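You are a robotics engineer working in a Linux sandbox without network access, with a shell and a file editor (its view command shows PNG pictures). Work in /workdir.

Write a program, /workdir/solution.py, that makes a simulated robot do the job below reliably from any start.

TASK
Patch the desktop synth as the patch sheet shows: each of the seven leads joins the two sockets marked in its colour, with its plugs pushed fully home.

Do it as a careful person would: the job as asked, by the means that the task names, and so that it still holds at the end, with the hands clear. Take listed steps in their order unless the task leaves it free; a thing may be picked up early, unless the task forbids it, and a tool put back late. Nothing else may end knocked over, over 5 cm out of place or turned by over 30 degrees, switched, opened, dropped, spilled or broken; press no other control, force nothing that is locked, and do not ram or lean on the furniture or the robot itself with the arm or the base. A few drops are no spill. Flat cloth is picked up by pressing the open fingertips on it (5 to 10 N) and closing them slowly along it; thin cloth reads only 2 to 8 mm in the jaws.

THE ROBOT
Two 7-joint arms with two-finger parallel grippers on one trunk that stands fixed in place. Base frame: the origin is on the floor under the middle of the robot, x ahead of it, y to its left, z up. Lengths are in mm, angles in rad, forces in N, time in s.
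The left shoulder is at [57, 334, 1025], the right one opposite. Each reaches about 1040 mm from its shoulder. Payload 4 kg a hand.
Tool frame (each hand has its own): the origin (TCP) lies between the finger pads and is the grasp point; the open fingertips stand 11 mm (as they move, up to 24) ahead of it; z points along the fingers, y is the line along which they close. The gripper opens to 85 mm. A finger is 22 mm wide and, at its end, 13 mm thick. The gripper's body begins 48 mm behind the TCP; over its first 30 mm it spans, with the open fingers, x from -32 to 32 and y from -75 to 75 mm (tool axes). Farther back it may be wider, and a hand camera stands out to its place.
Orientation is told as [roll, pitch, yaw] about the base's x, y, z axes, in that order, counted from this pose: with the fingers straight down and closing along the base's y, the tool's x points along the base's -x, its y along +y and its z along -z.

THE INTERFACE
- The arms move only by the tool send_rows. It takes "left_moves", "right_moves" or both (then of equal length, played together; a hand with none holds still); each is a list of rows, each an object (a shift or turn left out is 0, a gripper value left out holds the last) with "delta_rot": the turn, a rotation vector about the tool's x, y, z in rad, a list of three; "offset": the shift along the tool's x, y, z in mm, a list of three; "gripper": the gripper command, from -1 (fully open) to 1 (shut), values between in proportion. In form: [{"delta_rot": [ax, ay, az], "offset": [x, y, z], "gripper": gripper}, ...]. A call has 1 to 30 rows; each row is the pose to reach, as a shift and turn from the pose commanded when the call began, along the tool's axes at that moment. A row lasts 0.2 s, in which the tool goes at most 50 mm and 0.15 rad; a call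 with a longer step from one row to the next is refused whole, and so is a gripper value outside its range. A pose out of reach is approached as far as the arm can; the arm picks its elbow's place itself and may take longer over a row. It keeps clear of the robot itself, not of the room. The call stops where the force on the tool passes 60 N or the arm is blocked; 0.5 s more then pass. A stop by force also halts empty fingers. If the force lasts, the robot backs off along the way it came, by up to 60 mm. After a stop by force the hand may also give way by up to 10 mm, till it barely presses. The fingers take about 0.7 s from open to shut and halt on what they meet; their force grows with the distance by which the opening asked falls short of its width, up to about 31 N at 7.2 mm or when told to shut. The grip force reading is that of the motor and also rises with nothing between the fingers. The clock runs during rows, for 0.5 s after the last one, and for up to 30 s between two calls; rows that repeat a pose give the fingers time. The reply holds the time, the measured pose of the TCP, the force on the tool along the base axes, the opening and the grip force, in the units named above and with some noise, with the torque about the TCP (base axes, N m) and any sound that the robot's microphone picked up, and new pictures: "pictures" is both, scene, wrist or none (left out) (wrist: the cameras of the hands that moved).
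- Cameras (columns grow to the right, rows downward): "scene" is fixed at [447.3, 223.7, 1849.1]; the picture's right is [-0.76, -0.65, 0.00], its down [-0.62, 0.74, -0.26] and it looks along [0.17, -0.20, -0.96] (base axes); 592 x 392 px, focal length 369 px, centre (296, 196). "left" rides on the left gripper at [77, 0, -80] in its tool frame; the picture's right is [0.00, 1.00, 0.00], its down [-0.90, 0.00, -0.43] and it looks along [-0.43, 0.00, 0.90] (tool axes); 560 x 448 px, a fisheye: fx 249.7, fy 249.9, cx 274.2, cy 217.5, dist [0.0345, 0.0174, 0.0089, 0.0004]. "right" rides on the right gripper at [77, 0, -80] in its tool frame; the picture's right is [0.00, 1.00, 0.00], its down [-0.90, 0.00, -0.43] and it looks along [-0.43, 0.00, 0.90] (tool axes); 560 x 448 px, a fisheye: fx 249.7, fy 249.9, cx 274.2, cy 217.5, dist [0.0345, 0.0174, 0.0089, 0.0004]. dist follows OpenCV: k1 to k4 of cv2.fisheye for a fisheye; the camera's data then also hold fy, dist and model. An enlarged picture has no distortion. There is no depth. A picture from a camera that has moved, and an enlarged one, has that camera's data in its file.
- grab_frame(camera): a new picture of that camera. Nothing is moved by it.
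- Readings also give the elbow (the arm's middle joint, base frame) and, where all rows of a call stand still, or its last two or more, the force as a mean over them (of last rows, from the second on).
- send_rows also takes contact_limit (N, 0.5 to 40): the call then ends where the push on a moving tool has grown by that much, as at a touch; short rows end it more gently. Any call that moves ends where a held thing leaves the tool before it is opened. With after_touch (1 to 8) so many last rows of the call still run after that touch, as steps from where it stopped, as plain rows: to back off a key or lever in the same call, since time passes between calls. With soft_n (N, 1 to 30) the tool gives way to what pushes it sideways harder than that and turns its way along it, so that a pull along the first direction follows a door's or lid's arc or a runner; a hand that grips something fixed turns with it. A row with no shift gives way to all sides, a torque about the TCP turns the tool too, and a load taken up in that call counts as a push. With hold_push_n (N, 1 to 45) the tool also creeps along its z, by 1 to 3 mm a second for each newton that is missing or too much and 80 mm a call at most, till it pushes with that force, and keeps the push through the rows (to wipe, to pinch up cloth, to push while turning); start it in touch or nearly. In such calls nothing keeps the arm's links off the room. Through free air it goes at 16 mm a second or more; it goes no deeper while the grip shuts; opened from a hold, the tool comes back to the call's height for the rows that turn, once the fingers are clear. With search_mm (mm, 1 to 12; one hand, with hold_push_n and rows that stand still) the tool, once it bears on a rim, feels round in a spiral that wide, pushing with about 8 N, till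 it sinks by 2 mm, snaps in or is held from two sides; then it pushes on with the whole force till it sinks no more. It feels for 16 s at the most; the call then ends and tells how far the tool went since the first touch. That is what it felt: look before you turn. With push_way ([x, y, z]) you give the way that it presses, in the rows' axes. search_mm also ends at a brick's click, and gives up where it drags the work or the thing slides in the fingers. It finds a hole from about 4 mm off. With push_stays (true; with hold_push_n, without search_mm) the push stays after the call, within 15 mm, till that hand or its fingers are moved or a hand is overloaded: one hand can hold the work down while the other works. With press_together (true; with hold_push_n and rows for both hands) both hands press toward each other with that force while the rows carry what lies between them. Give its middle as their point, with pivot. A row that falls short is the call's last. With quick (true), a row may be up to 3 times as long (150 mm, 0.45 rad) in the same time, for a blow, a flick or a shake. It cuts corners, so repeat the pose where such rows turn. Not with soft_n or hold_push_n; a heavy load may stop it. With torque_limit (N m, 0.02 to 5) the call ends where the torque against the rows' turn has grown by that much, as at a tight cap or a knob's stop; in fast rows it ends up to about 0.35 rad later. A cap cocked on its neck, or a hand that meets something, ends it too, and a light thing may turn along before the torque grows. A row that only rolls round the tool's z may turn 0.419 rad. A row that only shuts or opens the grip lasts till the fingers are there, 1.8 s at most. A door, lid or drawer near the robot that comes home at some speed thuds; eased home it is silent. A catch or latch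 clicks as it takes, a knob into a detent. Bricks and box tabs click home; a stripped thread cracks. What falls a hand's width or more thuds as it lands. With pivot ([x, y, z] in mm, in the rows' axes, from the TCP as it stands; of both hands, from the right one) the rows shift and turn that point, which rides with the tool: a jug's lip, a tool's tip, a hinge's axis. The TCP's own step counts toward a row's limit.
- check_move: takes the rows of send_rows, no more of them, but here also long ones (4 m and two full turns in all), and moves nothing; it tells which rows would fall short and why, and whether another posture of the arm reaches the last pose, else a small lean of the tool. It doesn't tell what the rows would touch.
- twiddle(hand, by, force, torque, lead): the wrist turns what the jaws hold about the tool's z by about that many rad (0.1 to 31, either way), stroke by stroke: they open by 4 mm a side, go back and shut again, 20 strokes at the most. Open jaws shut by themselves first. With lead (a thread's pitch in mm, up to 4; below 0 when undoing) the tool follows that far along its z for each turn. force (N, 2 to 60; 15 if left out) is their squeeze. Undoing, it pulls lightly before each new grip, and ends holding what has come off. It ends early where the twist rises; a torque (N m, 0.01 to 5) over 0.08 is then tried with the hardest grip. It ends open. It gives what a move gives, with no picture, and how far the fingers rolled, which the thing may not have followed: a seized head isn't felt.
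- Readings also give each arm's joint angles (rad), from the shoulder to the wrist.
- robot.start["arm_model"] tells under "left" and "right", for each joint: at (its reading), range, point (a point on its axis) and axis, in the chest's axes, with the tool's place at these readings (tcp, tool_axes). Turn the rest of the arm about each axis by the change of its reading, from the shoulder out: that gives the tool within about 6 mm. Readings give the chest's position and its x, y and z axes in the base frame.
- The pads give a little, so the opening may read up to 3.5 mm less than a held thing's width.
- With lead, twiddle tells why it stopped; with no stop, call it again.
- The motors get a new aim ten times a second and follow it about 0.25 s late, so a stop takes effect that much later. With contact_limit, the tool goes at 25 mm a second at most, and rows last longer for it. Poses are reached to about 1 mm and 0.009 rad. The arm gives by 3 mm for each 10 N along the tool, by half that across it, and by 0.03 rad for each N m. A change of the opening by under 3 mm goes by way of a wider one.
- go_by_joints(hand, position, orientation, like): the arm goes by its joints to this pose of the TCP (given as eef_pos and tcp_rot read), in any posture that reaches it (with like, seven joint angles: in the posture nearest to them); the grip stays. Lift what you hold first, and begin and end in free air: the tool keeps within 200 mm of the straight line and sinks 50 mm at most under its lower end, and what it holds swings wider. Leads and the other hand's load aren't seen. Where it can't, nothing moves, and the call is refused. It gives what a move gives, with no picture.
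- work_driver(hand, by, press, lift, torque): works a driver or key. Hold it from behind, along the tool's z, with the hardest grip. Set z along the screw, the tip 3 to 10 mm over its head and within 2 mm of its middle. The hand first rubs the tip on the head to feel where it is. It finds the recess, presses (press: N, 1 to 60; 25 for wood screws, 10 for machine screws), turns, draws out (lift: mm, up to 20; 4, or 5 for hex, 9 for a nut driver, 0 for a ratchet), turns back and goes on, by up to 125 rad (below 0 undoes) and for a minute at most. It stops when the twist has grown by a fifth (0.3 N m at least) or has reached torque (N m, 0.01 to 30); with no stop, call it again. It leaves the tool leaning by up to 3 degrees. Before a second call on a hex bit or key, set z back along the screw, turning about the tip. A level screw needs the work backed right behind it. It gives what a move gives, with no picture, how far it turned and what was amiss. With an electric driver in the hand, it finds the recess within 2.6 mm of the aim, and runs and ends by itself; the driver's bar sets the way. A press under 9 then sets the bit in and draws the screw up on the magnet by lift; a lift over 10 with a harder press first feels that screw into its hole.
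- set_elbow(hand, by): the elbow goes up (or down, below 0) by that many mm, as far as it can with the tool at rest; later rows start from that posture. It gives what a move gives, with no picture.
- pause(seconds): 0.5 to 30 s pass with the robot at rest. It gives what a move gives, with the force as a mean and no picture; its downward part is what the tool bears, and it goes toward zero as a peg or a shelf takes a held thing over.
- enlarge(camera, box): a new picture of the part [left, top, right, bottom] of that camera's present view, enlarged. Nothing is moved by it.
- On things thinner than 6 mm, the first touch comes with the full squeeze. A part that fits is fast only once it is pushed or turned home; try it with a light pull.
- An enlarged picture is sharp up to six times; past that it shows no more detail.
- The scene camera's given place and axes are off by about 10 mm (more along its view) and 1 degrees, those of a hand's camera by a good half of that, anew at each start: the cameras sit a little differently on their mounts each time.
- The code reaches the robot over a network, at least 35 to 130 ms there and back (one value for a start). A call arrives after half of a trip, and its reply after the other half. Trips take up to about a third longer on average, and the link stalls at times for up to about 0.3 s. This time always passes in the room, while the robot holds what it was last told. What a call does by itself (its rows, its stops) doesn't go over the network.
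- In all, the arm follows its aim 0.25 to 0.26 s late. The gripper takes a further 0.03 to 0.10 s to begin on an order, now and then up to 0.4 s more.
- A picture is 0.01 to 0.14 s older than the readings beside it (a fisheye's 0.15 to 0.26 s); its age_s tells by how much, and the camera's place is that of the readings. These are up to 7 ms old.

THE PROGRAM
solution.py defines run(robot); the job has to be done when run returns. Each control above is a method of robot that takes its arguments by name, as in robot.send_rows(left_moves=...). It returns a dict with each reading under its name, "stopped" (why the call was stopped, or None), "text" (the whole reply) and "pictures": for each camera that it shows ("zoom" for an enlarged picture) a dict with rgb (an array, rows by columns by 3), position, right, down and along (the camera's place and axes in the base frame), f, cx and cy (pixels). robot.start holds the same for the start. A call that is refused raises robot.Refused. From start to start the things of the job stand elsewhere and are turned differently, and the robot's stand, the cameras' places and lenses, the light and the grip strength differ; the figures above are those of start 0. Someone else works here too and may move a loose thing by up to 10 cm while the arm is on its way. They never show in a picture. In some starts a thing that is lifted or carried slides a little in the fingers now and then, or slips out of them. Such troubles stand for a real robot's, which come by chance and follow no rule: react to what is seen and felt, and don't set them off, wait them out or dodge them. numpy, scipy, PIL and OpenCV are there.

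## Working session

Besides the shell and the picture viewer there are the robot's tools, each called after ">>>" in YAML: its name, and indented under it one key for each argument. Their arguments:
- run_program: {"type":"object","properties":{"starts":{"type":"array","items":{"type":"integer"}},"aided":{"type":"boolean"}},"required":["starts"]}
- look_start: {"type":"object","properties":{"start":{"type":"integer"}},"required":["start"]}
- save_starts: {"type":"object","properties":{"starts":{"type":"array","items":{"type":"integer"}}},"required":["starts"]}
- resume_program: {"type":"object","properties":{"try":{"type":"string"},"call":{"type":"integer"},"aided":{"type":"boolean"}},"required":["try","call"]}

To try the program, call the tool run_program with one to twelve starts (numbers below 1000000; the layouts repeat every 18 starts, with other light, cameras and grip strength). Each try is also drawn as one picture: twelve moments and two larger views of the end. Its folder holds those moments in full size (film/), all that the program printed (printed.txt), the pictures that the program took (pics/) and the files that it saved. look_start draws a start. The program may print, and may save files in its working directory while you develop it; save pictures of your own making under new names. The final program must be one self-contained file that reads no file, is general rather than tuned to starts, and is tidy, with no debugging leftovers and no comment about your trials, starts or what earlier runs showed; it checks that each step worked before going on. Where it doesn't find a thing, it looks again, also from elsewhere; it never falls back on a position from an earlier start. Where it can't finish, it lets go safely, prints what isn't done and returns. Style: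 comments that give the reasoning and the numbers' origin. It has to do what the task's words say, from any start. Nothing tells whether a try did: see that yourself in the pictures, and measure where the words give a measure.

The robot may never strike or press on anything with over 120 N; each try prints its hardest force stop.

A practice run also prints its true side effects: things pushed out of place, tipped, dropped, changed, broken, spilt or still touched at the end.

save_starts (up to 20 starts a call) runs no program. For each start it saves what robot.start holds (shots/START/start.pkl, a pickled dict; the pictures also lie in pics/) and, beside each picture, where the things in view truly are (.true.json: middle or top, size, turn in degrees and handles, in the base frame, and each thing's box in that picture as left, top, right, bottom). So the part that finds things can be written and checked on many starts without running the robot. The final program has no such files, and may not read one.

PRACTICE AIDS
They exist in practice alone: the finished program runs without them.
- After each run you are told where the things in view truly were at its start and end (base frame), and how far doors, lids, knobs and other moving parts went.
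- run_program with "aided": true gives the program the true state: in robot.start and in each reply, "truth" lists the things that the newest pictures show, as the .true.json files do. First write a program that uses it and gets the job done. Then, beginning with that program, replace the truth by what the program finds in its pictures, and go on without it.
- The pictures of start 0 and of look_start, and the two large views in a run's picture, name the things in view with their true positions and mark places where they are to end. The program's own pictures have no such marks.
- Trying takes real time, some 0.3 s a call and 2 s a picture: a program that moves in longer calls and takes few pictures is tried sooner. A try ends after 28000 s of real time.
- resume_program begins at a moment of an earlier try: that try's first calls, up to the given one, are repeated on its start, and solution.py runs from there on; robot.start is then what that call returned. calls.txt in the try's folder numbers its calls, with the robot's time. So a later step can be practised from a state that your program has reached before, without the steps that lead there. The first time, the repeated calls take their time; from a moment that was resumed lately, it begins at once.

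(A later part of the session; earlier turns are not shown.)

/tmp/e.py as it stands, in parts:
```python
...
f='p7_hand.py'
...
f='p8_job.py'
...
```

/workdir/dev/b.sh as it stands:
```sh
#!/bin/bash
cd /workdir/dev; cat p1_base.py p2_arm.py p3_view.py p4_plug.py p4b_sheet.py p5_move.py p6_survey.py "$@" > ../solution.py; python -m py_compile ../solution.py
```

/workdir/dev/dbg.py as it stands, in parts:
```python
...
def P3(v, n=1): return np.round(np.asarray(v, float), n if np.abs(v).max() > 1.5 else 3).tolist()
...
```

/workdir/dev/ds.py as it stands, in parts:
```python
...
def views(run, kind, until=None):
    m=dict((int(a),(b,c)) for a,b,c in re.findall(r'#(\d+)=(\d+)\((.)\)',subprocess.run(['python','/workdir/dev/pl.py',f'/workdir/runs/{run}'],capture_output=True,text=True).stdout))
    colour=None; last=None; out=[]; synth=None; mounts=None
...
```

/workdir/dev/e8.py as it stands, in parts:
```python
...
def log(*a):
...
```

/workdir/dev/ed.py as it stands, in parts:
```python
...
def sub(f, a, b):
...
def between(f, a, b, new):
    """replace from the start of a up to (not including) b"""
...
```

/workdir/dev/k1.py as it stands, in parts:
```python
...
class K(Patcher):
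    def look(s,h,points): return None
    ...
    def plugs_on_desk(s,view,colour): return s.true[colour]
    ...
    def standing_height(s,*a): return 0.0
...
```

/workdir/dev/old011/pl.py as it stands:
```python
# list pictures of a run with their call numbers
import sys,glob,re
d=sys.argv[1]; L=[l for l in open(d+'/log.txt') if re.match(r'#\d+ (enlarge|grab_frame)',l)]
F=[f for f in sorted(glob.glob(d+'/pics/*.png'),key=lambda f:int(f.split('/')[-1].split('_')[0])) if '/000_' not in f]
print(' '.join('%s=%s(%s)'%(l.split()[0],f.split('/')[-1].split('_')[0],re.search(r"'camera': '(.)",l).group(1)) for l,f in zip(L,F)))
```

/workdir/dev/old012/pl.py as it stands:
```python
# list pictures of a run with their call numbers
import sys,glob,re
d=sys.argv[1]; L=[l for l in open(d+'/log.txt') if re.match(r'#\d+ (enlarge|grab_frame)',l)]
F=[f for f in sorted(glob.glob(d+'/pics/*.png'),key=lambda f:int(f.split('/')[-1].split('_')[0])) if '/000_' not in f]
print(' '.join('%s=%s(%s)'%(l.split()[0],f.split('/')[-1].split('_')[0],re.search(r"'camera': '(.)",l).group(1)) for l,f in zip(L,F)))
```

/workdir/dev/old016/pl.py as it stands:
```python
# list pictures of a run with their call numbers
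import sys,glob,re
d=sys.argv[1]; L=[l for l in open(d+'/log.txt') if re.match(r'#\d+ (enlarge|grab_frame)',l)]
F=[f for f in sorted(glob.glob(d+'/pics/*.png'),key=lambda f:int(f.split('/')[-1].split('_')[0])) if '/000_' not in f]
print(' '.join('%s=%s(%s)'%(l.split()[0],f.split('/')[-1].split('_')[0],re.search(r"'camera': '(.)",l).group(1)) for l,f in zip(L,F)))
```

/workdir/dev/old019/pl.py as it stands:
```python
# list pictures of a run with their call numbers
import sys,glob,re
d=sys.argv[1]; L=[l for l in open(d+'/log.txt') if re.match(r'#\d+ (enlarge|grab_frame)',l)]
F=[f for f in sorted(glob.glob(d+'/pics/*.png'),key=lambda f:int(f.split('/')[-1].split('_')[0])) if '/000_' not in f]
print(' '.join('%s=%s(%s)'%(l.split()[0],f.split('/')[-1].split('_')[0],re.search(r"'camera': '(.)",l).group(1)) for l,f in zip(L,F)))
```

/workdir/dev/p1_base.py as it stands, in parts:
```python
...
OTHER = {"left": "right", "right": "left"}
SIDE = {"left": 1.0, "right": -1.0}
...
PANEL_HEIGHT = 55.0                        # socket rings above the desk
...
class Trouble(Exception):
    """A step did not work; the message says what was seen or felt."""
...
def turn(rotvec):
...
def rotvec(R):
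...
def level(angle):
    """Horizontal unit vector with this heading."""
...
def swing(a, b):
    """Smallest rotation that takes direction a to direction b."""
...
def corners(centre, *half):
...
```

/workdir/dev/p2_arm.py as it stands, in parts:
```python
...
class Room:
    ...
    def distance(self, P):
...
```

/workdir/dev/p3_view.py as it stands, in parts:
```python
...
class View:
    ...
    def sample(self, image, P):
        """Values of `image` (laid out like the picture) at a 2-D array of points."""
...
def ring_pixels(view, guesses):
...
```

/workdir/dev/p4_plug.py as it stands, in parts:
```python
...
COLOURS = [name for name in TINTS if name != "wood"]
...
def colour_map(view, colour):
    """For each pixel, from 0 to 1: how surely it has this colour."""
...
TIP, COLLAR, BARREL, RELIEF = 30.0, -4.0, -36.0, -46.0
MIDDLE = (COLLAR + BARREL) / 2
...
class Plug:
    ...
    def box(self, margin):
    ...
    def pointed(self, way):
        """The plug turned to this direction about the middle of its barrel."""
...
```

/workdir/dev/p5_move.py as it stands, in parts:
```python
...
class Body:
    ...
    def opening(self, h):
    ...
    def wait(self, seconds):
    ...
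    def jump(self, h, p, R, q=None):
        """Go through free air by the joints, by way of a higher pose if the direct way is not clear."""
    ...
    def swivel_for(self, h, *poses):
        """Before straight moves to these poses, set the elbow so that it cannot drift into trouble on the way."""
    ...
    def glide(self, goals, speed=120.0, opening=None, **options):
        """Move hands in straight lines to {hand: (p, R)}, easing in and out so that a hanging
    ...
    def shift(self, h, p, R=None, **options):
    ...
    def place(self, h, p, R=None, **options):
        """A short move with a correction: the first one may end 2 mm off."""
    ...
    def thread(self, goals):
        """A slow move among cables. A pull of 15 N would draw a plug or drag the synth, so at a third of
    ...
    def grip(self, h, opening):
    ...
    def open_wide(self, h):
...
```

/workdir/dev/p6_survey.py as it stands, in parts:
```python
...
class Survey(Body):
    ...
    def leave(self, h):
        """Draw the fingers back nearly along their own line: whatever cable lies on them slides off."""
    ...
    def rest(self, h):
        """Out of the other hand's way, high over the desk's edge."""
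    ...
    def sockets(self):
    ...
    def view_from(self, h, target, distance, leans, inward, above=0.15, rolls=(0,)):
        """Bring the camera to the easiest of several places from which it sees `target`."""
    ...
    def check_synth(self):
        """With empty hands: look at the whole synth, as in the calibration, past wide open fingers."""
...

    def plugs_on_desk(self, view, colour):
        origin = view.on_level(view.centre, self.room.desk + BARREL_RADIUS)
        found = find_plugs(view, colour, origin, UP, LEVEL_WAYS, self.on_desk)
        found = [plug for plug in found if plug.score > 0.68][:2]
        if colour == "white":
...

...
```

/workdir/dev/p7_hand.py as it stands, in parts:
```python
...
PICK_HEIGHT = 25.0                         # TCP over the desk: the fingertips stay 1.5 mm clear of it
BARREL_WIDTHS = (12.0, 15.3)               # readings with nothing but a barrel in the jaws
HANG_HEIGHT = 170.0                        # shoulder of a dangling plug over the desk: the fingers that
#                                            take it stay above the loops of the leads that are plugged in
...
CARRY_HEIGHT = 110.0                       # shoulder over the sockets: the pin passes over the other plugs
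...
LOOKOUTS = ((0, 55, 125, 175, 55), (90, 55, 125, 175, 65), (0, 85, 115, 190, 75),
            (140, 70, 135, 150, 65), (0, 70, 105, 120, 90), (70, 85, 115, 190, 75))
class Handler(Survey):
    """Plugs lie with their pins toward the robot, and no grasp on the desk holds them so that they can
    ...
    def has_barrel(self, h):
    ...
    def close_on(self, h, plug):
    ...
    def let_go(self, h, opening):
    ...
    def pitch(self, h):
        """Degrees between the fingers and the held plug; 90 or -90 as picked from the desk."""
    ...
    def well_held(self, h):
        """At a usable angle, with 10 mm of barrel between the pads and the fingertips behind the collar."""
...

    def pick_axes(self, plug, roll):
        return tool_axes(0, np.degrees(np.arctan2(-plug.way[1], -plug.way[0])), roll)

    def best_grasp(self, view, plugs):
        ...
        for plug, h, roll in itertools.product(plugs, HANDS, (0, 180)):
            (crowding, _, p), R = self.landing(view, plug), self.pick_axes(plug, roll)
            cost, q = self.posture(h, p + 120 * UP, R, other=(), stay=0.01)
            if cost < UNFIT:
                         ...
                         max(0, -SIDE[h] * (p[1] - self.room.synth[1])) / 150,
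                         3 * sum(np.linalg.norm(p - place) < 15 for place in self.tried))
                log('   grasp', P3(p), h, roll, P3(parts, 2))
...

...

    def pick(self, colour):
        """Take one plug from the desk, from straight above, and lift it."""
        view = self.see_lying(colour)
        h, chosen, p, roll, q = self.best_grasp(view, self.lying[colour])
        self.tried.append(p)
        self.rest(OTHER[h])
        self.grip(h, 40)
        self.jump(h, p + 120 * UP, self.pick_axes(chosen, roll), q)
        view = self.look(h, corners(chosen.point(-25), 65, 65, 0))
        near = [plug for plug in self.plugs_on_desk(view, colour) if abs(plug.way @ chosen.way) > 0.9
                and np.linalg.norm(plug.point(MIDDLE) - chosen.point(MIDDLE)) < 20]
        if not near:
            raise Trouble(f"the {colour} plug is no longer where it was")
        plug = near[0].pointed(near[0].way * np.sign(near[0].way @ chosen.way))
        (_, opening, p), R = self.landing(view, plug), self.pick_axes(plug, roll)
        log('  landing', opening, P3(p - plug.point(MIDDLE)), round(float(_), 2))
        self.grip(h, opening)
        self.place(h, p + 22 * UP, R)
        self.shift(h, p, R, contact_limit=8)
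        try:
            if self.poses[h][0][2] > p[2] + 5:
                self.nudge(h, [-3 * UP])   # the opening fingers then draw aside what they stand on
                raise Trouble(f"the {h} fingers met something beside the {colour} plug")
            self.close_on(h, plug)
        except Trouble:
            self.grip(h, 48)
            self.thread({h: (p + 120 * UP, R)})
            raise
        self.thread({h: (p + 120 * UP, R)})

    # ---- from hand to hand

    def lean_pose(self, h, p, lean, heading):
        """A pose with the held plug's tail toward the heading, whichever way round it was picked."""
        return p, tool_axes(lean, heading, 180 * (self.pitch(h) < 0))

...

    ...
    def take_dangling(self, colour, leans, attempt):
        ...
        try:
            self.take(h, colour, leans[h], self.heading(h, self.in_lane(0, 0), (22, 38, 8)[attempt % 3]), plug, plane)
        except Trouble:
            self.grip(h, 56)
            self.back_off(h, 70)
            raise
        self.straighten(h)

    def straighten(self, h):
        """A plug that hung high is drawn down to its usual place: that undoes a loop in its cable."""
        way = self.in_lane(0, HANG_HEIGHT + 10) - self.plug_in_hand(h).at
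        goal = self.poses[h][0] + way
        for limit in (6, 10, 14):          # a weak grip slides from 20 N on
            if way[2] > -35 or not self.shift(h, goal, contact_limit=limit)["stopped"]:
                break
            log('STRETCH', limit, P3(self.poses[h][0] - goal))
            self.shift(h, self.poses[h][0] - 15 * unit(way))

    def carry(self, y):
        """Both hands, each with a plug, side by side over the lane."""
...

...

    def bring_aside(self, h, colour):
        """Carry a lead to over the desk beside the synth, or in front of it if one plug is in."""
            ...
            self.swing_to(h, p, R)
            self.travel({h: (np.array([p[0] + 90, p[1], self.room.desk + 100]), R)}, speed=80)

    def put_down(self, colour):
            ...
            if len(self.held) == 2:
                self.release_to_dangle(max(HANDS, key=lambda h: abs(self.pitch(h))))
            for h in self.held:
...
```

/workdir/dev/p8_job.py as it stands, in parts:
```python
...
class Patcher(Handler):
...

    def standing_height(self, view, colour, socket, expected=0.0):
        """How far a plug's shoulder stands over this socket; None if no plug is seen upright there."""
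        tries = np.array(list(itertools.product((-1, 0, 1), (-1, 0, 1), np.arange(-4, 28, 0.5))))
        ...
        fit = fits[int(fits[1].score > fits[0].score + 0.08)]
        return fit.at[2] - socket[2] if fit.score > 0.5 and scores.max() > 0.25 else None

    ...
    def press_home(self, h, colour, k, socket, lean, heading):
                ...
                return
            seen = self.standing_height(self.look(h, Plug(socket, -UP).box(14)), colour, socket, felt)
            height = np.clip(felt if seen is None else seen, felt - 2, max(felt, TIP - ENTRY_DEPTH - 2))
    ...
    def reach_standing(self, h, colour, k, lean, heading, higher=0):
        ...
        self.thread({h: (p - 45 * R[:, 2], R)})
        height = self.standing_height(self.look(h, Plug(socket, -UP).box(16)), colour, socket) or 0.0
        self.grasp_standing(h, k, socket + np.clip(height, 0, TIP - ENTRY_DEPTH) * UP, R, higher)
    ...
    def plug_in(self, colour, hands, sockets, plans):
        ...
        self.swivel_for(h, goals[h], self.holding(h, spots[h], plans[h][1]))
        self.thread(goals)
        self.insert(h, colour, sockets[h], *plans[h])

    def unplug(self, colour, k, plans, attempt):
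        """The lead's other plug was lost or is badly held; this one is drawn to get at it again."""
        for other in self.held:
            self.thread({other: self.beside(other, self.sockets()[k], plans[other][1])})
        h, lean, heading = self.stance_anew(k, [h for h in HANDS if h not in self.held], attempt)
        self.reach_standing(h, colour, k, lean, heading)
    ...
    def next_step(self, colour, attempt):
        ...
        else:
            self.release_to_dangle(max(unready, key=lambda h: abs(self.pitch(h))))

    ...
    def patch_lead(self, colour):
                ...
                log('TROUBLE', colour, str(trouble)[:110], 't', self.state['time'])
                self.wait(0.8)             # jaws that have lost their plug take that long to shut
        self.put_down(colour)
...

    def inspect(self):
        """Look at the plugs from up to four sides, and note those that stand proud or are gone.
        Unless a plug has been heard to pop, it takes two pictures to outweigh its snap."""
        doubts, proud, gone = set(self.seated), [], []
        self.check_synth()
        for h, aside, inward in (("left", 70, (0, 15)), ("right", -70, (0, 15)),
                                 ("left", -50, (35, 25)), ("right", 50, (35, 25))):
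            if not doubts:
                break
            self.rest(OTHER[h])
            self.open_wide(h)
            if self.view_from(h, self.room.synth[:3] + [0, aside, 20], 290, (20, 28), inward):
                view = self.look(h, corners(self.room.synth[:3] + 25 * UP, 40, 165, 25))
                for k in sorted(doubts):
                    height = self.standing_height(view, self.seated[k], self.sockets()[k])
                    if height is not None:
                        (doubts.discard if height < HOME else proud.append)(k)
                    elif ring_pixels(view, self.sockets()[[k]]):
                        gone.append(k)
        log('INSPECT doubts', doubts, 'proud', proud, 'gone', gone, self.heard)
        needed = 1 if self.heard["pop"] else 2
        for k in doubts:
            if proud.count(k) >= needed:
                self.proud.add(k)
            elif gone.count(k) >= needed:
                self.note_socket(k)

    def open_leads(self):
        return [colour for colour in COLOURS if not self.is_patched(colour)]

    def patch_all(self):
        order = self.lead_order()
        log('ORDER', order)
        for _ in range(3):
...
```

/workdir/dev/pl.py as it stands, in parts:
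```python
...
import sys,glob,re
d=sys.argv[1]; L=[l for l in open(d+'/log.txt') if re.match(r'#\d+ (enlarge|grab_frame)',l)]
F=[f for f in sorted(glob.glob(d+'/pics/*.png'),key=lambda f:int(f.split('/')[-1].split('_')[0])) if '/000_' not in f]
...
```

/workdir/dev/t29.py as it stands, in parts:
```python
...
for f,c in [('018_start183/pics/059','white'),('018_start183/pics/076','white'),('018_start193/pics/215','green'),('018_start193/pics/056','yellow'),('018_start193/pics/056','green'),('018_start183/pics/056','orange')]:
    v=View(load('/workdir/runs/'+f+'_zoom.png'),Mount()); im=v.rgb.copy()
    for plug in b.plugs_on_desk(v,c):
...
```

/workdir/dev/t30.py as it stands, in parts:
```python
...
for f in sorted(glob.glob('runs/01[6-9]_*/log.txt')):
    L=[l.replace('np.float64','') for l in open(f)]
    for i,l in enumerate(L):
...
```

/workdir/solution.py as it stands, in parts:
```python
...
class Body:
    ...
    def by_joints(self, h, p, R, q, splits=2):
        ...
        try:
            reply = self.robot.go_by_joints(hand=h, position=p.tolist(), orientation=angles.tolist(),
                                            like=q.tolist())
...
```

```bash
cd /workdir; dev/b.sh p7_hand.py p8_job.py p9_run.py dbg.py e8.py; cat > dev/t31.py <<'E'
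"""replay side-view first pictures of dangling plugs"""
import sys,json,os,re,ast,subprocess,time; sys.path.insert(0,'/workdir'); os.chdir('/tmp')
import solution as S
from solution import *
from PIL import Image
S.log=lambda *a:0; S.truth=lambda *a:''
def load(f):
    d=json.load(open(f[:-4]+'.json')); d['rgb']=np.array(Image.open(f).convert('RGB')); return d
for run in sys.argv[2:]:
    D='/workdir/runs/'+run
    m=dict((int(a),b) for a,b in re.findall(r'#(\d+)=(\d+)',subprocess.run('python /workdir/dev/pl.py '+D,shell=True,capture_output=True,text=True).stdout))
    L=[l.replace('np.float64','') for l in open(D+'/log.txt')]
    mo=ast.literal_eval([l for l in L if l.startswith('mounts')][0][7:]); mounts={}
    for h,(e,c) in zip(HANDS,mo): mounts[h]=Mount(); mounts[h].error=np.array(e); mounts[h].cast=np.array(c)
    b=Handler.__new__(Handler); b.room=Room(); b.room.synth=np.array(ast.literal_eval(re.search(r'\[.*?\]',[l for l in L if l.startswith('synth')][0]).group(0))); b.room.desk=b.room.synth[2]-55
    for i,l in enumerate(L):
        if l.startswith('LEAD'): col=l.split()[1]
        if l.startswith('  hanging') and ' T[' in l and 'go_by_joints' in L[i-3] and (sys.argv[1]=='all' or sys.argv[1]==col):
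            h=l.split()[1]; n=int(re.match(r'#(\d+)',L[i-1]).group(1))
            T=sorted([(ast.literal_eval(a),float(t)) for a,t in re.findall(r'T(\[[^]]*\])/([\d.]+)',l)],key=lambda t:t[0][2])
            if len(T)<2: continue
            v=View(load(f'{D}/pics/{m[n]}_zoom.png'),mounts[h]); tcp=v.tool_pose()[0]
            z=tcp[2]-(b.room.desk+HANG_HEIGHT+28); lk=min(LOOKOUTS,key=lambda k:abs(k[0]+k[3]-z))
            b.look=lambda *a:v; b.plug_in_hand=lambda h:Plug(np.array(T[1][0])+[0,0,-8],-UP)
            t=time.time(); fit,_=b.see_hanging(h,col,Plug(b.in_lane(0,HANG_HEIGHT+lk[0]),-UP),lk[4])
            old=ast.literal_eval(l[l.index('['):l.index(' T[')])
            o=max(old,key=lambda f:f[2]+f[3]) if old else None
            print(run[4:],m[n],col,'tilt',T[0][1],'old',o and (round(np.linalg.norm(np.array(o[0])+20*np.array(o[1])-T[0][0])),o[3]),
              'new',fit and (round(np.linalg.norm(fit.point(-8)-T[0][0])),round(float(fit.score),2),round(np.degrees(np.arccos(-fit.way[2])))),'%.1fs'%(time.time()-t))
E
python dev/t31.py yellow 019_start181 & python dev/t31.py all 019_start183 019_start195 > /tmp/o2.txt; wait; cat /tmp/o2.txt
```

```text
start181 073 yellow tilt 6.0 old (3, 0.77) new (3, 0.77, 5) 0.8s
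start181 091 yellow tilt 5.0 old (14, 0.95) new (14, 0.95, 8) 0.6s
start181 160 yellow tilt 28.0 old (6, 0.61) new (6, 0.68, 29) 1.1s
start181 218 yellow tilt 38.0 old (172, 0.52) new None 1.8s
start181 239 yellow tilt 38.0 old (24, 0.49) new (28, 0.69, 36) 0.9s
start181 257 yellow tilt 38.0 old (22, 0.47) new (26, 0.68, 33) 1.2s
start181 273 yellow tilt 38.0 old (33, 0.45) new (28, 0.68, 37) 1.3s
start181 289 yellow tilt 38.0 old (32, 0.41) new (27, 0.63, 33) 1.1s
start181 303 yellow tilt 38.0 old (28, 0.45) new (27, 0.64, 34) 1.2s
start181 332 yellow tilt 38.0 old (100, 0.42) new (16, 0.53, 37) 3.3s
start181 335 yellow tilt 38.0 old (4, 0.63) new (8, 0.74, 38) 1.5s
start181 343 yellow tilt 38.0 old (2, 0.89) new (3, 0.86, 44) 1.3s
start181 352 yellow tilt 38.0 old (110, 0.38) new (13, 0.57, 37) 2.6s
start181 355 yellow tilt 38.0 old (11, 0.54) new (8, 0.75, 38) 2.0s
start181 365 yellow tilt 38.0 old (4, 0.85) new (5, 0.96, 37) 0.7s
start181 372 yellow tilt 38.0 old (181, 0.6) new (14, 0.57, 37) 2.6s
start181 375 yellow tilt 38.0 old (7, 0.64) new (8, 0.76, 38) 1.7s
start181 383 yellow tilt 38.0 old (4, 0.89) new (3, 0.69, 22) 0.6s
start181 390 yellow tilt 38.0 old (110, 0.42) new (11, 0.62, 37) 3.3s
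start181 393 yellow tilt 38.0 old (6, 0.62) new (4, 0.59, 33) 0.8s
start181 401 yellow tilt 38.0 old (4, 0.84) new (3, 0.84, 37) 0.5s
start181 408 yellow tilt 38.0 old (115, 0.44) new (19, 0.59, 36) 3.2s
start181 411 yellow tilt 38.0 old (5, 0.65) new (4, 0.61, 33) 1.5s
start181 419 yellow tilt 38.0 old (3, 0.84) new (3, 0.84, 36) 0.8s
start181 426 yellow tilt 38.0 old (97, 0.37) new (16, 0.64, 37) 2.2s
start181 429 yellow tilt 38.0 old (5, 0.62) new (4, 0.62, 34) 1.1s
start181 439 yellow tilt 38.0 old (4, 0.84) new (3, 0.79, 33) 0.5s
start181 446 yellow tilt 38.0 old (120, 0.42) new (7, 0.61, 37) 2.0s
start181 449 yellow tilt 38.0 old (4, 0.65) new (11, 0.76, 38) 1.2s
start181 458 yellow tilt 38.0 old (3, 0.79) new (3, 0.84, 36) 0.6s
start181 466 yellow tilt 38.0 old (100, 0.48) new (14, 0.57, 37) 1.8s
start181 473 yellow tilt 38.0 old (5, 0.49) new (8, 0.72, 38) 0.9s
start181 480 yellow tilt 38.0 old (2, 0.84) new (4, 0.85, 46) 0.7s
start181 488 yellow tilt 38.0 old (117, 0.45) new (12, 0.69, 37) 2.7s
start181 491 yellow tilt 38.0 old (4, 0.63) new (7, 0.76, 38) 0.7s
start181 498 yellow tilt 38.0 old (3, 0.84) new (4, 0.84, 37) 0.5s
start181 1095 yellow tilt 34.0 old (15, 0.72) new (11, 0.9, 33) 0.6s
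start181 1108 yellow tilt 34.0 old (19, 0.56) new (8, 0.63, 35) 0.6s
start181 1131 yellow tilt 42.0 old (196, 0.73) new (71, 0.42, 22) 2.0s
start181 1134 yellow tilt 40.0 old (55, 0.4) new (5, 0.51, 39) 2.0s
start181 1138 yellow tilt 40.0 old (201, 0.46) new (86, 0.34, 8) 2.0s
start181 1145 yellow tilt 40.0 old (31, 0.46) new (5, 0.79, 40) 1.4s
start181 1159 yellow tilt 40.0 old (69, 0.42) new (2, 0.52, 39) 2.4s
start181 1162 yellow tilt 40.0 old (98, 0.37) new (97, 0.46, 20) 2.4s
start181 1167 yellow tilt 40.0 old (192, 0.41) new None 0.2s
start181 1176 yellow tilt 40.0 old (200, 0.56) new (101, 0.38, 5) 1.8s
start181 1191 yellow tilt 40.0 old (25, 0.48) new (10, 0.66, 39) 1.4s
start181 1206 yellow tilt 40.0 old (197, 0.76) new (5, 0.6, 41) 2.8s
start181 1220 yellow tilt 40.0 old (61, 0.46) new (5, 0.8, 38) 2.8s
start181 1237 yellow tilt 42.0 old (98, 0.38) new (132, 0.64, 43) 2.2s
start181 1240 yellow tilt 40.0 old (197, 0.7) new None 3.5s
start181 1243 yellow tilt 40.0 old (14, 0.4) new (5, 0.64, 40) 2.7s
start181 1246 yellow tilt 39.0 old (79, 0.38) new (84, 0.43, 32) 3.0s
start181 1259 yellow tilt 39.0 old (198, 0.7) new (85, 0.43, 88) 3.1s
start181 1272 yellow tilt 39.0 old (87, 0.39) new (2, 0.54, 38) 2.4s
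start181 1275 yellow tilt 39.0 old (99, 0.39) new (101, 0.39, 8) 2.6s
start181 1283 yellow tilt 39.0 old (28, 0.53) new (12, 0.66, 39) 1.6s
start181 1292 yellow tilt 39.0 old (3, 0.88) new (3, 0.83, 39) 0.2s
start181 1299 yellow tilt 42.0 old (86, 0.37) new (13, 0.66, 41) 1.7s
start181 1302 yellow tilt 42.0 old (168, 0.44) new None 1.9s
start181 1307 yellow tilt 42.0 old (173, 0.4) new (117, 0.69, 20) 3.2s
start183 073 yellow tilt 6.0 old (1, 0.94) new (1, 0.94, 7) 1.0s
start183 090 yellow tilt 6.0 old (19, 0.95) new (19, 0.95, 5) 1.0s
start183 167 green tilt 26.0 old (3, 0.85) new (3, 0.8, 21) 0.4s
start183 184 green tilt 12.0 old (12, 0.93) new (12, 0.93, 14) 1.1s
start183 258 white tilt 7.0 old (475, 0.61) new None 3.9s
start183 261 white tilt 7.0 old (5, 0.85) new (5, 0.85, 9) 1.0s
start183 279 white tilt 5.0 old (4, 0.82) new (4, 0.82, 7) 0.9s
start183 299 white tilt 4.0 old (2, 0.87) new (2, 0.87, 5) 1.1s
start183 323 white tilt 4.0 old (24, 0.43) new (23, 0.43, 11) 2.6s
start183 350 white tilt 2.0 old (4, 0.82) new (5, 0.82, 2) 1.5s
start183 503 red tilt 6.0 old (3, 1.0) new (3, 1.0, 6) 0.5s
start183 517 red tilt 9.0 old (6, 0.89) new (6, 0.89, 8) 0.7s
start183 668 blue tilt 6.0 old (2, 1.0) new (2, 1.0, 6) 0.4s
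start183 681 blue tilt 8.0 old (4, 0.87) new (4, 0.87, 8) 0.3s
start195 066 yellow tilt 6.0 old (4, 0.88) new (4, 0.86, 8) 0.8s
start195 081 yellow tilt 3.0 old (2, 0.95) new (2, 0.95, 3) 0.2s
start195 156 white tilt 5.0 old (2, 0.98) new (2, 0.98, 6) 1.1s
start195 171 white tilt 8.0 old (3, 0.89) new (3, 0.89, 9) 1.0s
start195 243 green tilt 90.0 old (53, 0.5) new None 1.2s
start195 246 green tilt 90.0 old None new None 0.2s
start195 249 green tilt 90.0 old (53, 0.49) new None 2.2s
start195 252 green tilt 90.0 old None new None 0.1s
start195 255 green tilt 90.0 old (47, 0.52) new None 2.1s
start195 259 green tilt 90.0 old (58, 0.3) new None 0.1s
start195 280 green tilt 6.0 old (3, 0.59) new (3, 0.53, 7) 2.0s
start195 294 green tilt 9.0 old (12, 0.82) new (12, 0.86, 9) 0.7s
start195 467 blue tilt 6.0 old (3, 0.83) new (3, 0.83, 5) 0.5s
start195 481 blue tilt 8.0 old (4, 0.94) new (4, 0.94, 9) 0.2s
start195 627 red tilt 6.0 old (4, 0.93) new (4, 0.93, 6) 0.6s
start195 640 red tilt 8.0 old (7, 0.88) new (8, 0.88, 10) 0.6s
start195 686 red tilt 10.0 old (18, 0.57) new (18, 0.63, 9) 0.3s
```

```bash
cd /workdir; cat > dev/t32.py <<'E'
import sys,os,pickle; sys.path.insert(0,'/workdir'); os.chdir('/tmp')
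import solution as S
from solution import *
S.log=lambda *a:0
class R: pass
r=R(); r.start=pickle.load(open('/workdir/shots/0/start.pkl','rb'))
b=Patcher(r); b.room.front=505; b.room.walls[0]=-450
for x0 in (689,722):
  b.room.synth=np.array([x0,0,795,0.])
  for h in HANDS:
    for y in (-60,0,60):
      out=[]
      for lean in (20,50,60,70,80):
        p=b.in_lane(y,190); out.append(round(float(b.posture(h,p,tool_axes(lean,b.heading(h,p,22)),other=(),stay=0)[0]),1))
      print(x0,h,y,out)
E
python dev/t32.py; cat dev/k1.py | head -70
```

```text
689 left -60 [0.0, 0.1, 0.1, 0.2, 0.2]
689 left 0 [0.0, 0.1, 0.1, 0.2, 0.2]
689 left 60 [0.0, 0.1, 0.2, 0.2, 0.3]
689 right -60 [0.0, 0.1, 0.2, 0.2, 0.3]
689 right 0 [0.0, 0.1, 0.1, 0.2, 0.2]
689 right 60 [0.0, 0.1, 0.1, 0.2, 0.2]
722 left -60 [0.0, 0.1, 0.1, 0.2, 0.2]
722 left 0 [0.0, 0.1, 0.1, 0.2, 0.2]
722 left 60 [0.0, 0.1, 0.1, 0.2, 0.2]
722 right -60 [0.0, 0.1, 0.1, 0.2, 0.2]
722 right 0 [0.0, 0.1, 0.1, 0.2, 0.2]
722 right 60 [0.0, 0.1, 0.1, 0.2, 0.2]
# kinematics-only stand-in: checks code paths and postures
import sys,pickle,json,glob,os; sys.path.insert(0,'/workdir'); os.chdir('/tmp')
import solution as S
from solution import *
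LOGS=[]
S.log=lambda *a: LOGS.append(' '.join(map(str,a)))
class Fake:
    class Refused(Exception): pass
    def __init__(s,n):
        s.start=pickle.load(open(f'/workdir/shots/{n}/start.pkl','rb')); s.truth=[]
        chest=np.array(s.start['chest position']); s.arms={h:Arm(s.start['arm_model'][h],chest) for h in HANDS}
        s.q={h:np.array(s.start[h+'_joint angles']) for h in HANDS}; s.w={h:85. for h in HANDS}; s.t=0; s.worst=[]
        s.pose={h:(np.array(s.start[h+'_eef_pos']),Rotation.from_euler('xyz',s.start[h+'_tcp_rot']).as_matrix()@TOOL_ZERO) for h in HANDS}
    def reply(s,**k):
        r=dict(time=round(s.t,1),stopped=None,**k)
        for h in HANDS:
            r.update({h+'_eef_pos':s.pose[h][0],h+'_tcp_rot':Rotation.from_matrix(s.pose[h][1]@TOOL_ZERO).as_euler('xyz'),h+'_joint angles':s.q[h],h+'_width':s.w[h],h+'_wrist_force':[0,0,0]})
        return r
    def pause(s,seconds): s.t+=seconds; return s.reply()
    def go_by_joints(s,hand,position,orientation,like):
        s.t+=1.5+abs(np.array(like)-s.q[hand]).max(); s.q[hand]=np.array(like); s.pose[hand]=(np.array(position),Rotation.from_euler('xyz',orientation).as_matrix()@TOOL_ZERO); return s.reply()
    def send_rows(s,contact_limit=None,**k):
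        paths={}; dt=0
        for h in HANDS:
            if h+'_moves' not in k: continue
            row=k[h+'_moves'][-1]; p,R=s.pose[h]; off=R@np.array(row.get('offset',[0,0,0.]))
            p2,R2=p+off,R@turn(row.get('delta_rot',[0,0,0]))
            if contact_limit and contact_limit>20 and off[2]<0: p2=p+off*(1-14/-off[2])
            dt=max(dt,.2*len(k[h+'_moves']),np.linalg.norm(off)/25*bool(contact_limit))
            if 'gripper' in row: s.w[h]=max(14.,(1-row['gripper'])*42.5)
            paths[h]=s.arms[h].track(s.q[h][None],p2,R2)[:,0]; s.pose[h]=(p2,R2)
        s.t+=dt+.8
        for i in np.linspace(0,1,8):
            q=dict(s.q); q.update({h:P[int(i*(len(P)-1))] for h,P in paths.items()})
            for h in paths:
                balls=s.arms[h].balls(q[h])[0]; room=(s.b.room.distance(balls)-RADII); o=s.arms[OTHER[h]].balls(q[OTHER[h]])[0]
                apart=(np.linalg.norm(balls[:,None]-o,axis=-1)-RADII[:,None]-RADII).min()
                fr=[f.name for f in __import__('traceback').extract_stack()[:-1] if f.name not in('glide','travel','shift','thread','swing_to','place')][-1]
                s.worst.append((fr,h,round(room[4:].min()),round(apart),round(float(s.arms[h].slack(q[h]).min()),2),round(float(q[h][3]),2),round(float(q[h][5]),2)))
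        for h,P in paths.items():
            err=np.linalg.norm(s.arms[h].forward(P[-1])[2][0]-s.pose[h][0])
            if err>8: LOGS.append(f'SHORT {fr} {h} {err:.0f} {s.pose[h][0].round()}')
            s.q[h]=P[-1]
        return s.reply()
class K(Patcher):
    def look(s,h,points): return None
    def frame(s,h): return None
    def find_wall(s,v): s.room.walls[0]=s.room.synth[1]-525
    def plugs_on_desk(s,view,colour): return s.true[colour]
    def landing(s,v,p): return 0,36,np.r_[p.point(MIDDLE)[:2],765]
    def follow_synth(s,h): pass
    def push(s,h,socket,limit):
        s.nudge(h,[-(TIP-s.depth(h,socket))*UP]); s.heard['snap']+=1; return 0
    def measure_in_hand(s,*a): pass
    def socket_offset(s,*a): return np.zeros(3)
    def standing_height(s,*a): return 0.0
    def see_hanging(s,h,colour,guess,margin,plane=None):
        if margin>40: s.dangle=Plug(s.in_lane(0,HANG_HEIGHT)+s.rng.normal(0,[12,12,4]),np.r_[s.rng.normal(0,.07,2),-1])
        p,R=s.poses[h]; return s.dangle,unit(s.dangle.point(PAD_ON)-(p+R@CAMERA_AT))
def play(n):
    del LOGS[:]
    r=Fake(n); b=r.b=K(r); b.rng=np.random.default_rng(n); seen={}
    for f in glob.glob(f'/workdir/shots/{n}/pics/*.true.json'):
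        d=json.load(open(f))
        for t in (d if isinstance(d,list) else d.get('things',[])):
            if 'plug' in t['name']: seen.setdefault(t['name'].split()[0],set()).add(tuple(t['centre']))
    ym=lambda c:np.mean([k[1] for k in seen[c]]); y0=min((ym('yellow')-113,ym('yellow')+113),key=lambda y:abs(y-(ym('red')+ym('green'))/2+50)); sg=np.sign(ym('yellow')-y0); x0=np.mean([c[0] for c in seen['yellow']])+128
    seen.setdefault('purple',{(600,y0+222,747),(598,y0+266,747)}); seen.setdefault('orange',{(690,y0-400,747),(680,y0-440,747)})
    seen.setdefault('blue',{(690,y0+440,747),(680,y0+480,747)})
    b.true={c:[Plug(p,[0,sg,0] if c=='yellow' else level(np.pi+b.rng.uniform(-.4,.4))) for p in ps] for c,ps in seen.items()}
```

```bash
cd /workdir; python - <<'E'
import sys; sys.path.insert(0,'/workdir/dev')
from ed import *
f='p7_hand.py'
between(f,'    def landing(','    def pick_axes(','''    def tries_near(self, plug, reach):
        return sum(np.linalg.norm((place - plug.point(MIDDLE))[:2]) < reach for place in self.tried)

    def landing(self, view, plug, tries):
        """(cost, opening, TCP on coming down, TCP of the grasp) that sets the fingers, 22 by 13 mm at their
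        ends, beside a plug with the least of other things under or between them. If another plug lies against
        it, or after failed `tries`, they come down beyond its end and plough their way in."""
        aside, taken = np.cross(UP, plug.way), sum(colour_map(view, colour) for colour in COLOURS)
        s, t = np.meshgrid(np.arange(-12, 12.5), np.arange(-32, 32.5))
        spots = {along: np.r_[plug.point(MIDDLE + along)[:2], self.room.desk + PICK_HEIGHT]
                 for along in (0, 5, -5, 10, 65, -45)}
        under = {along: view.sample(taken, plug.point(MIDDLE + along + s) + t[..., None] * aside - 2 * UP) / 40
                 for along in spots}       # a cable under a finger counts 2, a barrel 8
        ends = [along for along in (65, -45) if self.room.distance(spots[along] + 15 * UP) > 38]
        options = []
        for along, left, right in itertools.product((0, 5, -5, 10), (18, 14, 11), (18, 14, 11)):
            swept = (abs(t) > 9) & (t < left + 14.5) & (t > -right - 14.5)     # left, right: from the axis to each pad
            crowd, off = under[along][swept].sum(), (left - right) / 2 * aside
            for entry in [along] + ends:
                cost = crowd + tries if entry == along else 2.5 + 0.15 * crowd + under[entry][t < 99][swept.ravel()].sum()
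                cost += abs(along) / 100 + ((18 - left) ** 2 + (18 - right) ** 2) / 400
                options.append((cost, left + right, spots[entry] + off, spots[along] + off))
        return min(options, key=lambda option: option[0])

'''.replace('under[entry][t < 99][swept.ravel()]','under[entry][swept]'))
sub(f,'''            (crowding, _, p), R = self.landing(view, plug), self.pick_axes(plug, roll)
''','''            (crowding, _, _, p), R = self.landing(view, plug, 0), self.pick_axes(plug, roll)
''')
sub(f,'''3 * sum(np.linalg.norm(p - place) < 15 for place in self.tried))''','''3 * self.tries_near(plug, 10))''')
between(f,'    def pick(self','    # ---- from hand to hand','''    def pick(self, colour):
        """Take one plug from the desk, from straight above, and lift it."""
        view = self.see_lying(colour)
        h, chosen, p, roll, q = self.best_grasp(view, self.lying[colour])
        tries = self.tries_near(chosen, 40)
        self.tried.append(chosen.point(MIDDLE))
        self.rest(OTHER[h])
        self.grip(h, 40)
        self.jump(h, p + 120 * UP, self.pick_axes(chosen, roll), q)
        view = self.look(h, corners(chosen.point(-15), 75, 75, 0))
        near = [plug for plug in self.plugs_on_desk(view, colour, 0.45) if abs(plug.way @ chosen.way) > 0.9
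                and np.linalg.norm(plug.point(MIDDLE) - chosen.point(MIDDLE)) < 20]
        if not near:
            raise Trouble(f"the {colour} plug is no longer where it was")
        plug = min(near, key=lambda plug: np.linalg.norm(plug.point(MIDDLE) - chosen.point(MIDDLE)) / 20 - plug.score)
        plug = plug.pointed(plug.way * np.sign(plug.way @ chosen.way))
        (_, opening, entry, p), R = self.landing(view, plug, tries), self.pick_axes(plug, roll)
        log('  landing', opening, P3(entry - plug.point(MIDDLE)), P3(p - plug.point(MIDDLE)), round(float(_), 2))
        self.grip(h, opening)
        self.place(h, entry + 22 * UP, R)
        try:
            self.shift(h, entry, R, contact_limit=8)
            if self.poses[h][0][2] > p[2] + 5:
                raise Trouble(f"the {h} fingers met something beside the {colour} plug")
            if np.linalg.norm(p - entry) > 0:
                self.shift(h, p, R, contact_limit=6)
            self.close_on(h, plug)
        except Trouble:
            self.grip(h, 48)
            self.thread({h: (self.poses[h][0] + 120 * UP, R)})
            raise
        self.thread({h: (p + 120 * UP, R)})

''')
sub('p6_survey.py','def plugs_on_desk(self, view, colour):','def plugs_on_desk(self, view, colour, least=0.68):')
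sub('p6_survey.py','plug.score > 0.68][:2]','plug.score > least][:2]')
between(f,'''        try:
            self.take(h, colour''','    def straighten(','''        try:
            self.take(h, colour, leans[h], self.heading(h, self.in_lane(0, 0), (22, 38, 8)[attempt % 3]), plug, plane)
            self.straighten(h)
            if not self.well_held(h) and self.has_barrel(holder):
                self.unkink(h)
                raise Trouble(f"the {colour} plug hung too far askew to be held well")
        except Trouble:
            self.let_go(h, 56)
            self.back_off(h, 70)
            raise

    def unkink(self, h):
        """Turn the plug upright, and a bit beyond, about the kink that cables get some 25 mm behind a plug."""
        plug, (p, R) = self.plug_in_hand(h), self.poses[h]
        kink, spin = plug.point(RELIEF - 25), turn(1.25 * rotvec(swing(plug.way, -UP)))
        self.shift(h, kink + spin @ (p - kink), spin @ R, contact_limit=6)

''')
between(f,'    def carry(self','    def bring_aside(','''    def carry(self, y, height=30):
        """Both hands, each with a plug, side by side over the lane."""
        goals = {h: self.holding(h, self.in_lane(y + SIDE[h] * 62, PANEL_HEIGHT + CARRY_HEIGHT + height),
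                                 self.heading(h, self.in_lane(y, 0), 22)) for h in HANDS}
        (self.thread if any(map(self.over_synth, HANDS)) else self.travel)(goals)

    def release_to_dangle(self, hands):
        """Of these hands the one with the worst hold lets go. It first brings its plug to where that will hang
        from the other hand, so that it swings little; but jaws that hold only the cable leave no length for that."""
        h = max(hands, key=lambda h: (not self.has_barrel(h), abs(self.pitch(h))))
        keeper = OTHER[h]
        if any(map(self.over_synth, HANDS)):
            self.carry(np.mean([self.poses[k][0][1] for k in HANDS]), 100)
        if all(map(self.has_barrel, HANDS)):
            heading = self.heading(h, self.in_lane(0, 0), 25)
            p, R = self.lean_pose(h, self.in_lane(0, HANG_HEIGHT + 45) - 15 * level(np.radians(heading)), 35, heading)
            goals = {h: (p - 18 * R[:, 2], R), keeper: self.hang_pose(keeper)}
        else:
            p, R = self.poses[keeper]
            goals = {keeper: (np.r_[p[:2], max(p[2], self.room.desk + 290)], R)}
        for k in goals:
            self.swivel_for(k, goals[k])
        if self.glide(goals, contact_limit=8)["stopped"]:
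            self.wait(SHUT_TIME)
        if self.opening(keeper) < 1.0:
            raise Trouble(f"the lead has slipped out of the {keeper} hand")
        self.let_go(h, 85)
        self.back_off(h, 60)

''')
sub(f,"self.release_to_dangle(max(HANDS, key=lambda h: abs(self.pitch(h))))","self.release_to_dangle(HANDS)")
sub(f,"np.array([p[0] + 90, p[1], self.room.desk + 100])","np.array([p[0] + 140, p[1], self.room.desk + 100])")
sub(f,"HANG_HEIGHT = 170.0 ","SHUT_TIME = 0.8                            # s that jaws take to shut once their plug has slipped out\nHANG_HEIGHT = 170.0 ")
f='p8_job.py'
sub(f,"self.release_to_dangle(max(unready, key=lambda h: abs(self.pitch(h))))","self.release_to_dangle(unready)")
sub(f,"self.wait(0.8)             # jaws that have lost their plug take that long to shut","self.wait(SHUT_TIME)")
sub(f,'''        self.thread(goals)
        self.insert(''','''        self.thread(goals)
        if not all(map(self.has_barrel, hands)):
            raise Trouble(f"a {colour} plug has slipped in the jaws")
        self.insert(''')
sub(f,'''        for other in self.held:
            self.thread({other: self.beside(other, self.sockets()[k], plans[other][1])})
''','''        for other in list(self.held):
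            try:
                if not self.has_barrel(other):
                    raise Trouble("the jaws hold only its cable")
                self.thread({other: self.beside(other, self.sockets()[k], plans[other][1])})
            except Trouble as trouble:     # too little of the lead is free to make way with it
                print(f"The {other} hand lets the {colour} lead go: {trouble}")
                self.let_go(other, 40)
                self.leave(other)
''')
sub(f,'''    def standing_height(self, view, colour, socket, expected=0.0):
        """How far a plug's shoulder stands over this socket; None if no plug is seen upright there."""''','''    def see_standing(self, view, colour, socket, expected=0.0):
        """How far a plug's shoulder stands over this socket, and the share of its edges that fit;
        (None, 0) if no plug is seen upright there."""''')
sub(f,"return fit.at[2] - socket[2] if fit.score > 0.5 and scores.max() > 0.25 else None","return (fit.at[2] - socket[2], fit.score) if fit.score > 0.5 and scores.max() > 0.25 else (None, 0)")
sub(f,"seen = self.standing_height(self.look","seen, _ = self.see_standing(self.look")
sub(f,"height = self.standing_height(self.look(h, Plug(socket, -UP).box(16)), colour, socket) or 0.0","height = self.see_standing(self.look(h, Plug(socket, -UP).box(16)), colour, socket)[0] or 0.0")
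between(f,'    def inspect(self','    def open_leads','''    def inspect(self):
        """Look at the plugs from up to four sides, and note those that stand proud or are gone. Unless a plug
        has been heard to pop, it takes one clear picture or two half-hidden ones to outweigh its snap."""
        doubts, proud, gone = set(self.seated), [], []
        needed = 1 if self.heard["pop"] else 2
        self.check_synth()
        for h, aside, inward in (("left", 70, (0, 15)), ("right", -70, (0, 15)),
                                 ("left", -50, (35, 25)), ("right", 50, (35, 25))):
            if not doubts:
                break
            self.rest(OTHER[h])
            self.open_wide(h)
            if self.view_from(h, self.room.synth[:3] + [0, aside, 20], 290, (20, 28), inward):
                view = self.look(h, corners(self.room.synth[:3] + 25 * UP, 40, 165, 25))
                for k in sorted(doubts):
                    height, share = self.see_standing(view, self.seated[k], self.sockets()[k])
                    if height is None:
                        gone += [k] * len(ring_pixels(view, self.sockets()[[k]]))
                    elif height < HOME:
                        doubts.discard(k)
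                    elif share > 0.85:
                        doubts.discard(k)
                        self.proud.add(k)
                    else:
                        proud.append(k)
        log('INSPECT doubts', doubts, 'proud', proud, self.proud, 'gone', gone, self.heard)
        for k in doubts:
            if proud.count(k) >= needed:
                self.proud.add(k)
            elif gone.count(k) >= needed:
                self.note_socket(k)

''')
sub('k1.py',"def landing(s,v,p): return 0,36,np.r_[p.point(MIDDLE)[:2],765]","def landing(s,v,p,t): return 0,36,np.r_[p.point(MIDDLE)[:2],765],np.r_[p.point(MIDDLE)[:2],765]")
sub('k1.py',"def plugs_on_desk(s,view,colour):","def plugs_on_desk(s,view,colour,least=0):")
sub('k1.py',"def standing_height(s,*a): return 0.0","def see_standing(s,*a): return 0.0,1")
E
dev/b.sh p7_hand.py p8_job.py p9_run.py dbg.py e8.py; python dev/pl.py runs/019_start184 | tr ' ' '\n' | tail -12 | tr '\n' ' '; python dev/k1.py 0 7 2>&1 | tail -30 | cut -c1-200
```

```text
#798=856(r) #801=859(r) #811=870(r) #813=872(r) #816=875(r) #827=886(r) #829=888(r) #832=891(r) #842=901(r) #844=903(r) #847=906(r) #855=915(s) green lead: no plug of the lead can be grasped where it lies
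green lead: no plug of the lead can be grasped where it lies
green lead: no plug of the lead can be grasped where it lies
green lead: no plug of the lead can be grasped where it lies
green lead: no plug of the lead can be grasped where it lies
green lead: no plug of the lead can be grasped where it lies
green lead: no plug of the lead can be grasped where it lies
green lead: no plug of the lead can be grasped where it lies
green lead: no plug of the lead can be grasped where it lies
green lead: no plug of the lead can be grasped where it lies
green lead: no plug of the lead can be grasped where it lies
green lead: no plug of the lead can be grasped where it lies
green lead: no plug of the lead can be grasped where it lies
green lead: no plug of the lead can be grasped where it lies
green lead: no plug of the lead can be grasped where it lies
green lead: no plug of the lead can be grasped where it lies
green lead: no plug of the lead can be grasped where it lies
green lead: no plug of the lead can be grasped where it lies
green lead: no plug of the lead can be grasped where it lies
green lead: no plug of the lead can be grasped where it lies
green lead: no plug of the lead can be grasped where it lies
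green lead: no plug of the lead can be grasped where it lies
green lead: no plug of the lead can be grasped where it lies
green lead: no plug of the lead can be grasped where it lies
green lead: no plug of the lead can be grasped where it lies
green lead: no plug of the lead can be grasped where it lies
green lead: no plug of the lead can be grasped where it lies
7 [694. -66.] t 849 ['green'] ['TROUBLE green no plug of the lead can be grasped where it lies t 20.4', 'TROUBLE green no plug of the lead can be grasped where it lies t 24.7', 'TROUBLE green no plug 
     yl:38/-39 yr:38/40 wl:41/-37 wr:38/44 ol:38/-42 or:38/42 bl:40/-40 br:38/37 pl:39/-42 pr:39/41 rr:39/41 rl:41/-44
     {'carry': 0.19, 'enter': 0.28, 'grip': 0.15, 'leave': 0.18, 'nudge': 0.16, 'sink': 0.22, 'take': 0.15}
```

```bash
cd /workdir; python dev/k1.py 0 4 2>&1 | grep -v "^green" | cut -c1-200; grep -n -B12 -m1 "TROUBLE orange" runs/019_start184/log.txt | grep -E "enlarge|landing" | cut -c1-120; python dev/pl.py runs/019_start184 | tr ' ' '\n' | tail -40 | head -28| tr '\n' ' '
```

```text
0 [ 700. -156.] t 830 [] []
     yl:38/-40 yr:38/40 gl:39/-40 gr:38/47 wl:39/-43 wr:39/44 pl:40/-47 pr:40/43 rl:39/-43 rr:39/39 ol:38/-47 or:39/44 bl:39/-45 br:38/37
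     {'back_off': -0.66, 'bring_to_lane': -1.71, 'carry': 0.27, 'grip': -1.6, 'leave': 0.23, 'nudge': 0.21, 'pick': -1.6, 'release_to_dangle': -1.33, 'sink': 0.26, 'take': 0.28}
4 [698. -84.] t 825 [] []
     yl:38/-41 yr:38/39 wl:38/-39 wr:38/42 gl:38/-40 gr:40/44 bl:38/-41 br:38/44 pl:38/-43 pr:38/39 rr:38/40 rl:40/-45 ol:40/-43 or:38/40
     {'carry': 0.22, 'enter': 0.27, 'grip': 0.19, 'leave': 0.2, 'nudge': 0.19, 'sink': 0.23, 'take': 0.2}
1135-#740 enlarge t= {'camera': 'right', 'box': [198, 130, 350, 263]}
1136-  landing 29 [4.4, -4.2, 18.0] 7.83
#655=710(l) #658=713(l) #667=722(r) #670=725(r) #672=727(r) #674=729(r) #676=731(r) #679=735(r) #687=743(l) #689=745(l) #691=747(l) #693=749(l) #695=751(l) #699=755(r) #718=775(l) #735=792(r) #737=794(r) #740=797(r) #750=807(r) #752=809(r) #755=812(r) #765=823(r) #767=825(r) #770=828(r) #780=838(r) #782=840(r) #785=843(r) #796=854(r) 
```

```bash
cd /workdir; cat > dev/t29.py <<'E'
import sys,json,cv2,os; sys.path.insert(0,'/workdir'); os.chdir('/tmp')
import solution as S
from solution import *
from PIL import Image
def load(f):
    d=json.load(open(f[:-4]+'.json')); d['rgb']=np.array(Image.open(f).convert('RGB')); return d
b=Handler.__new__(Handler); b.room=Room(); b.room.synth=np.array([700,2000,795,0.]); b.room.walls=[-900,3000]
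out=[]
for f,c,tr in [('019_start184/pics/794','orange',0),('019_start184/pics/797','orange',0),('019_start189/pics/1389','purple',0),('019_start189/pics/1392','purple',0),('018_start183/pics/076','white',0),('018_start193/pics/215','green',0)]:
    v=View(load('/workdir/runs/'+f+'_zoom.png'),Mount()); im=v.rgb.copy()
    for plug in b.plugs_on_desk(v,c,0.45):
        cost,op,e,p=b.landing(v,plug,tr); print(f,c,round(float(plug.score),2),round(float(cost),2),op,(e-plug.point(MIDDLE)).round(1),(p-plug.point(MIDDLE)).round(1))
        side=np.cross(UP,plug.way)
        for q,col in ((p,(255,0,0)),(e,(0,255,0))):
          q=np.r_[q[:2],745]
          for sg in (1,-1):
            pts=np.array([q+a*plug.way+sg*t*side for a,t in ((-11,op/2),(11,op/2),(11,op/2+13),(-11,op/2+13))])
            cv2.polylines(im,[v.project(pts).astype(np.int32)],True,col,1)
    out.append(cv2.resize(im,(450,450)))
cv2.imwrite('/workdir/v/a.png',np.vstack([np.hstack(out[:3]),np.hstack(out[3:])])[...,::-1])
E
python dev/t29.py; python - <<'E'
import sys; sys.argv=['k1']; src=open('/workdir/dev/k1.py').read(); print(src[src.index("    b.true="):])
E
```

```text
019_start184/pics/794 orange 0.85 3.8 36 [-65.   -2.3  18. ] [-10.   -0.4  18. ]
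019_start184/pics/794 orange 0.84 3.89 36 [-63.4  14.3  18. ] [ 4.9 -1.1 18. ]
019_start184/pics/797 orange 0.93 3.9 29 [-64.6   7.8  18. ] [ 4.3 -4.3 18. ]
019_start184/pics/797 orange 0.92 3.8 36 [-65.   -1.6  18. ] [-10.   -0.2  18. ]
019_start189/pics/1389 purple 0.79 3.2 32 [  5.8 -64.8  18. ] [ -0.8 -10.2  18. ]
019_start189/pics/1389 purple 0.7 2.95 29 [-9.9  3.7 18. ] [-9.9  3.7 18. ]
019_start189/pics/1392 purple 0.72 3.65 36 [-52.2  38.7  18. ] [ 4. -3. 18.]
018_start183/pics/076 white 1.0 0.16 32 [-9.6  3.5 18. ] [-9.6  3.5 18. ]
018_start183/pics/076 white 1.0 0.16 32 [-7.8 -6.5 18. ] [-7.8 -6.5 18. ]
018_start193/pics/215 green 1.0 0.25 29 [-0.3  3.5 18. ] [-0.3  3.5 18. ]
018_start193/pics/215 green 1.0 0.15 29 [ 0.2 -3.5 18. ] [ 0.2 -3.5 18. ]
    b.true={c:[Plug(p,[0,sg,0] if c=='yellow' else level(np.pi+b.rng.uniform(-.4,.4))) for p in ps] for c,ps in seen.items()}
    try:
        z=795; b.rest('left'); assert b.view_from('right',[705,-60,z],400,(15,25),(15,25),above=.3)
        b.room.synth=np.array([np.clip(x0,690,724),y0,795,0.]); b.rest('right'); b.find_wall(0)
        b.patch={'red':[0,9],'yellow':[1,11],'white':[2,12],'green':[3,10],'blue':[5,14],'orange':[6,15],'purple':[7,13]}; b.lying=dict(b.true)
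        b.patch_all()
    except Trouble as t: LOGS.append('FATAL '+str(t))
    W=r.worst
    print(n,b.room.synth[:2].round() if b.room.synth is not None else None,'t',round(r.t),b.open_leads(),[l[:90] for l in LOGS if l.startswith(('TROUBLE','FATAL','SHORT'))][:5])
    print('    ',' '.join(l.split()[2][0]+l.split()[1][0]+':'+l.split()[-3]+'/'+l.split()[-1] for l in LOGS if l.startswith('  pushed')))
    if W: print('    ',{f:min(w[6] for w in W if w[0]==f) for f in sorted({w[0] for w in W}) if min(w[6] for w in W if w[0]==f)<.3})
for n in map(int,sys.argv[1:]): play(n)
```

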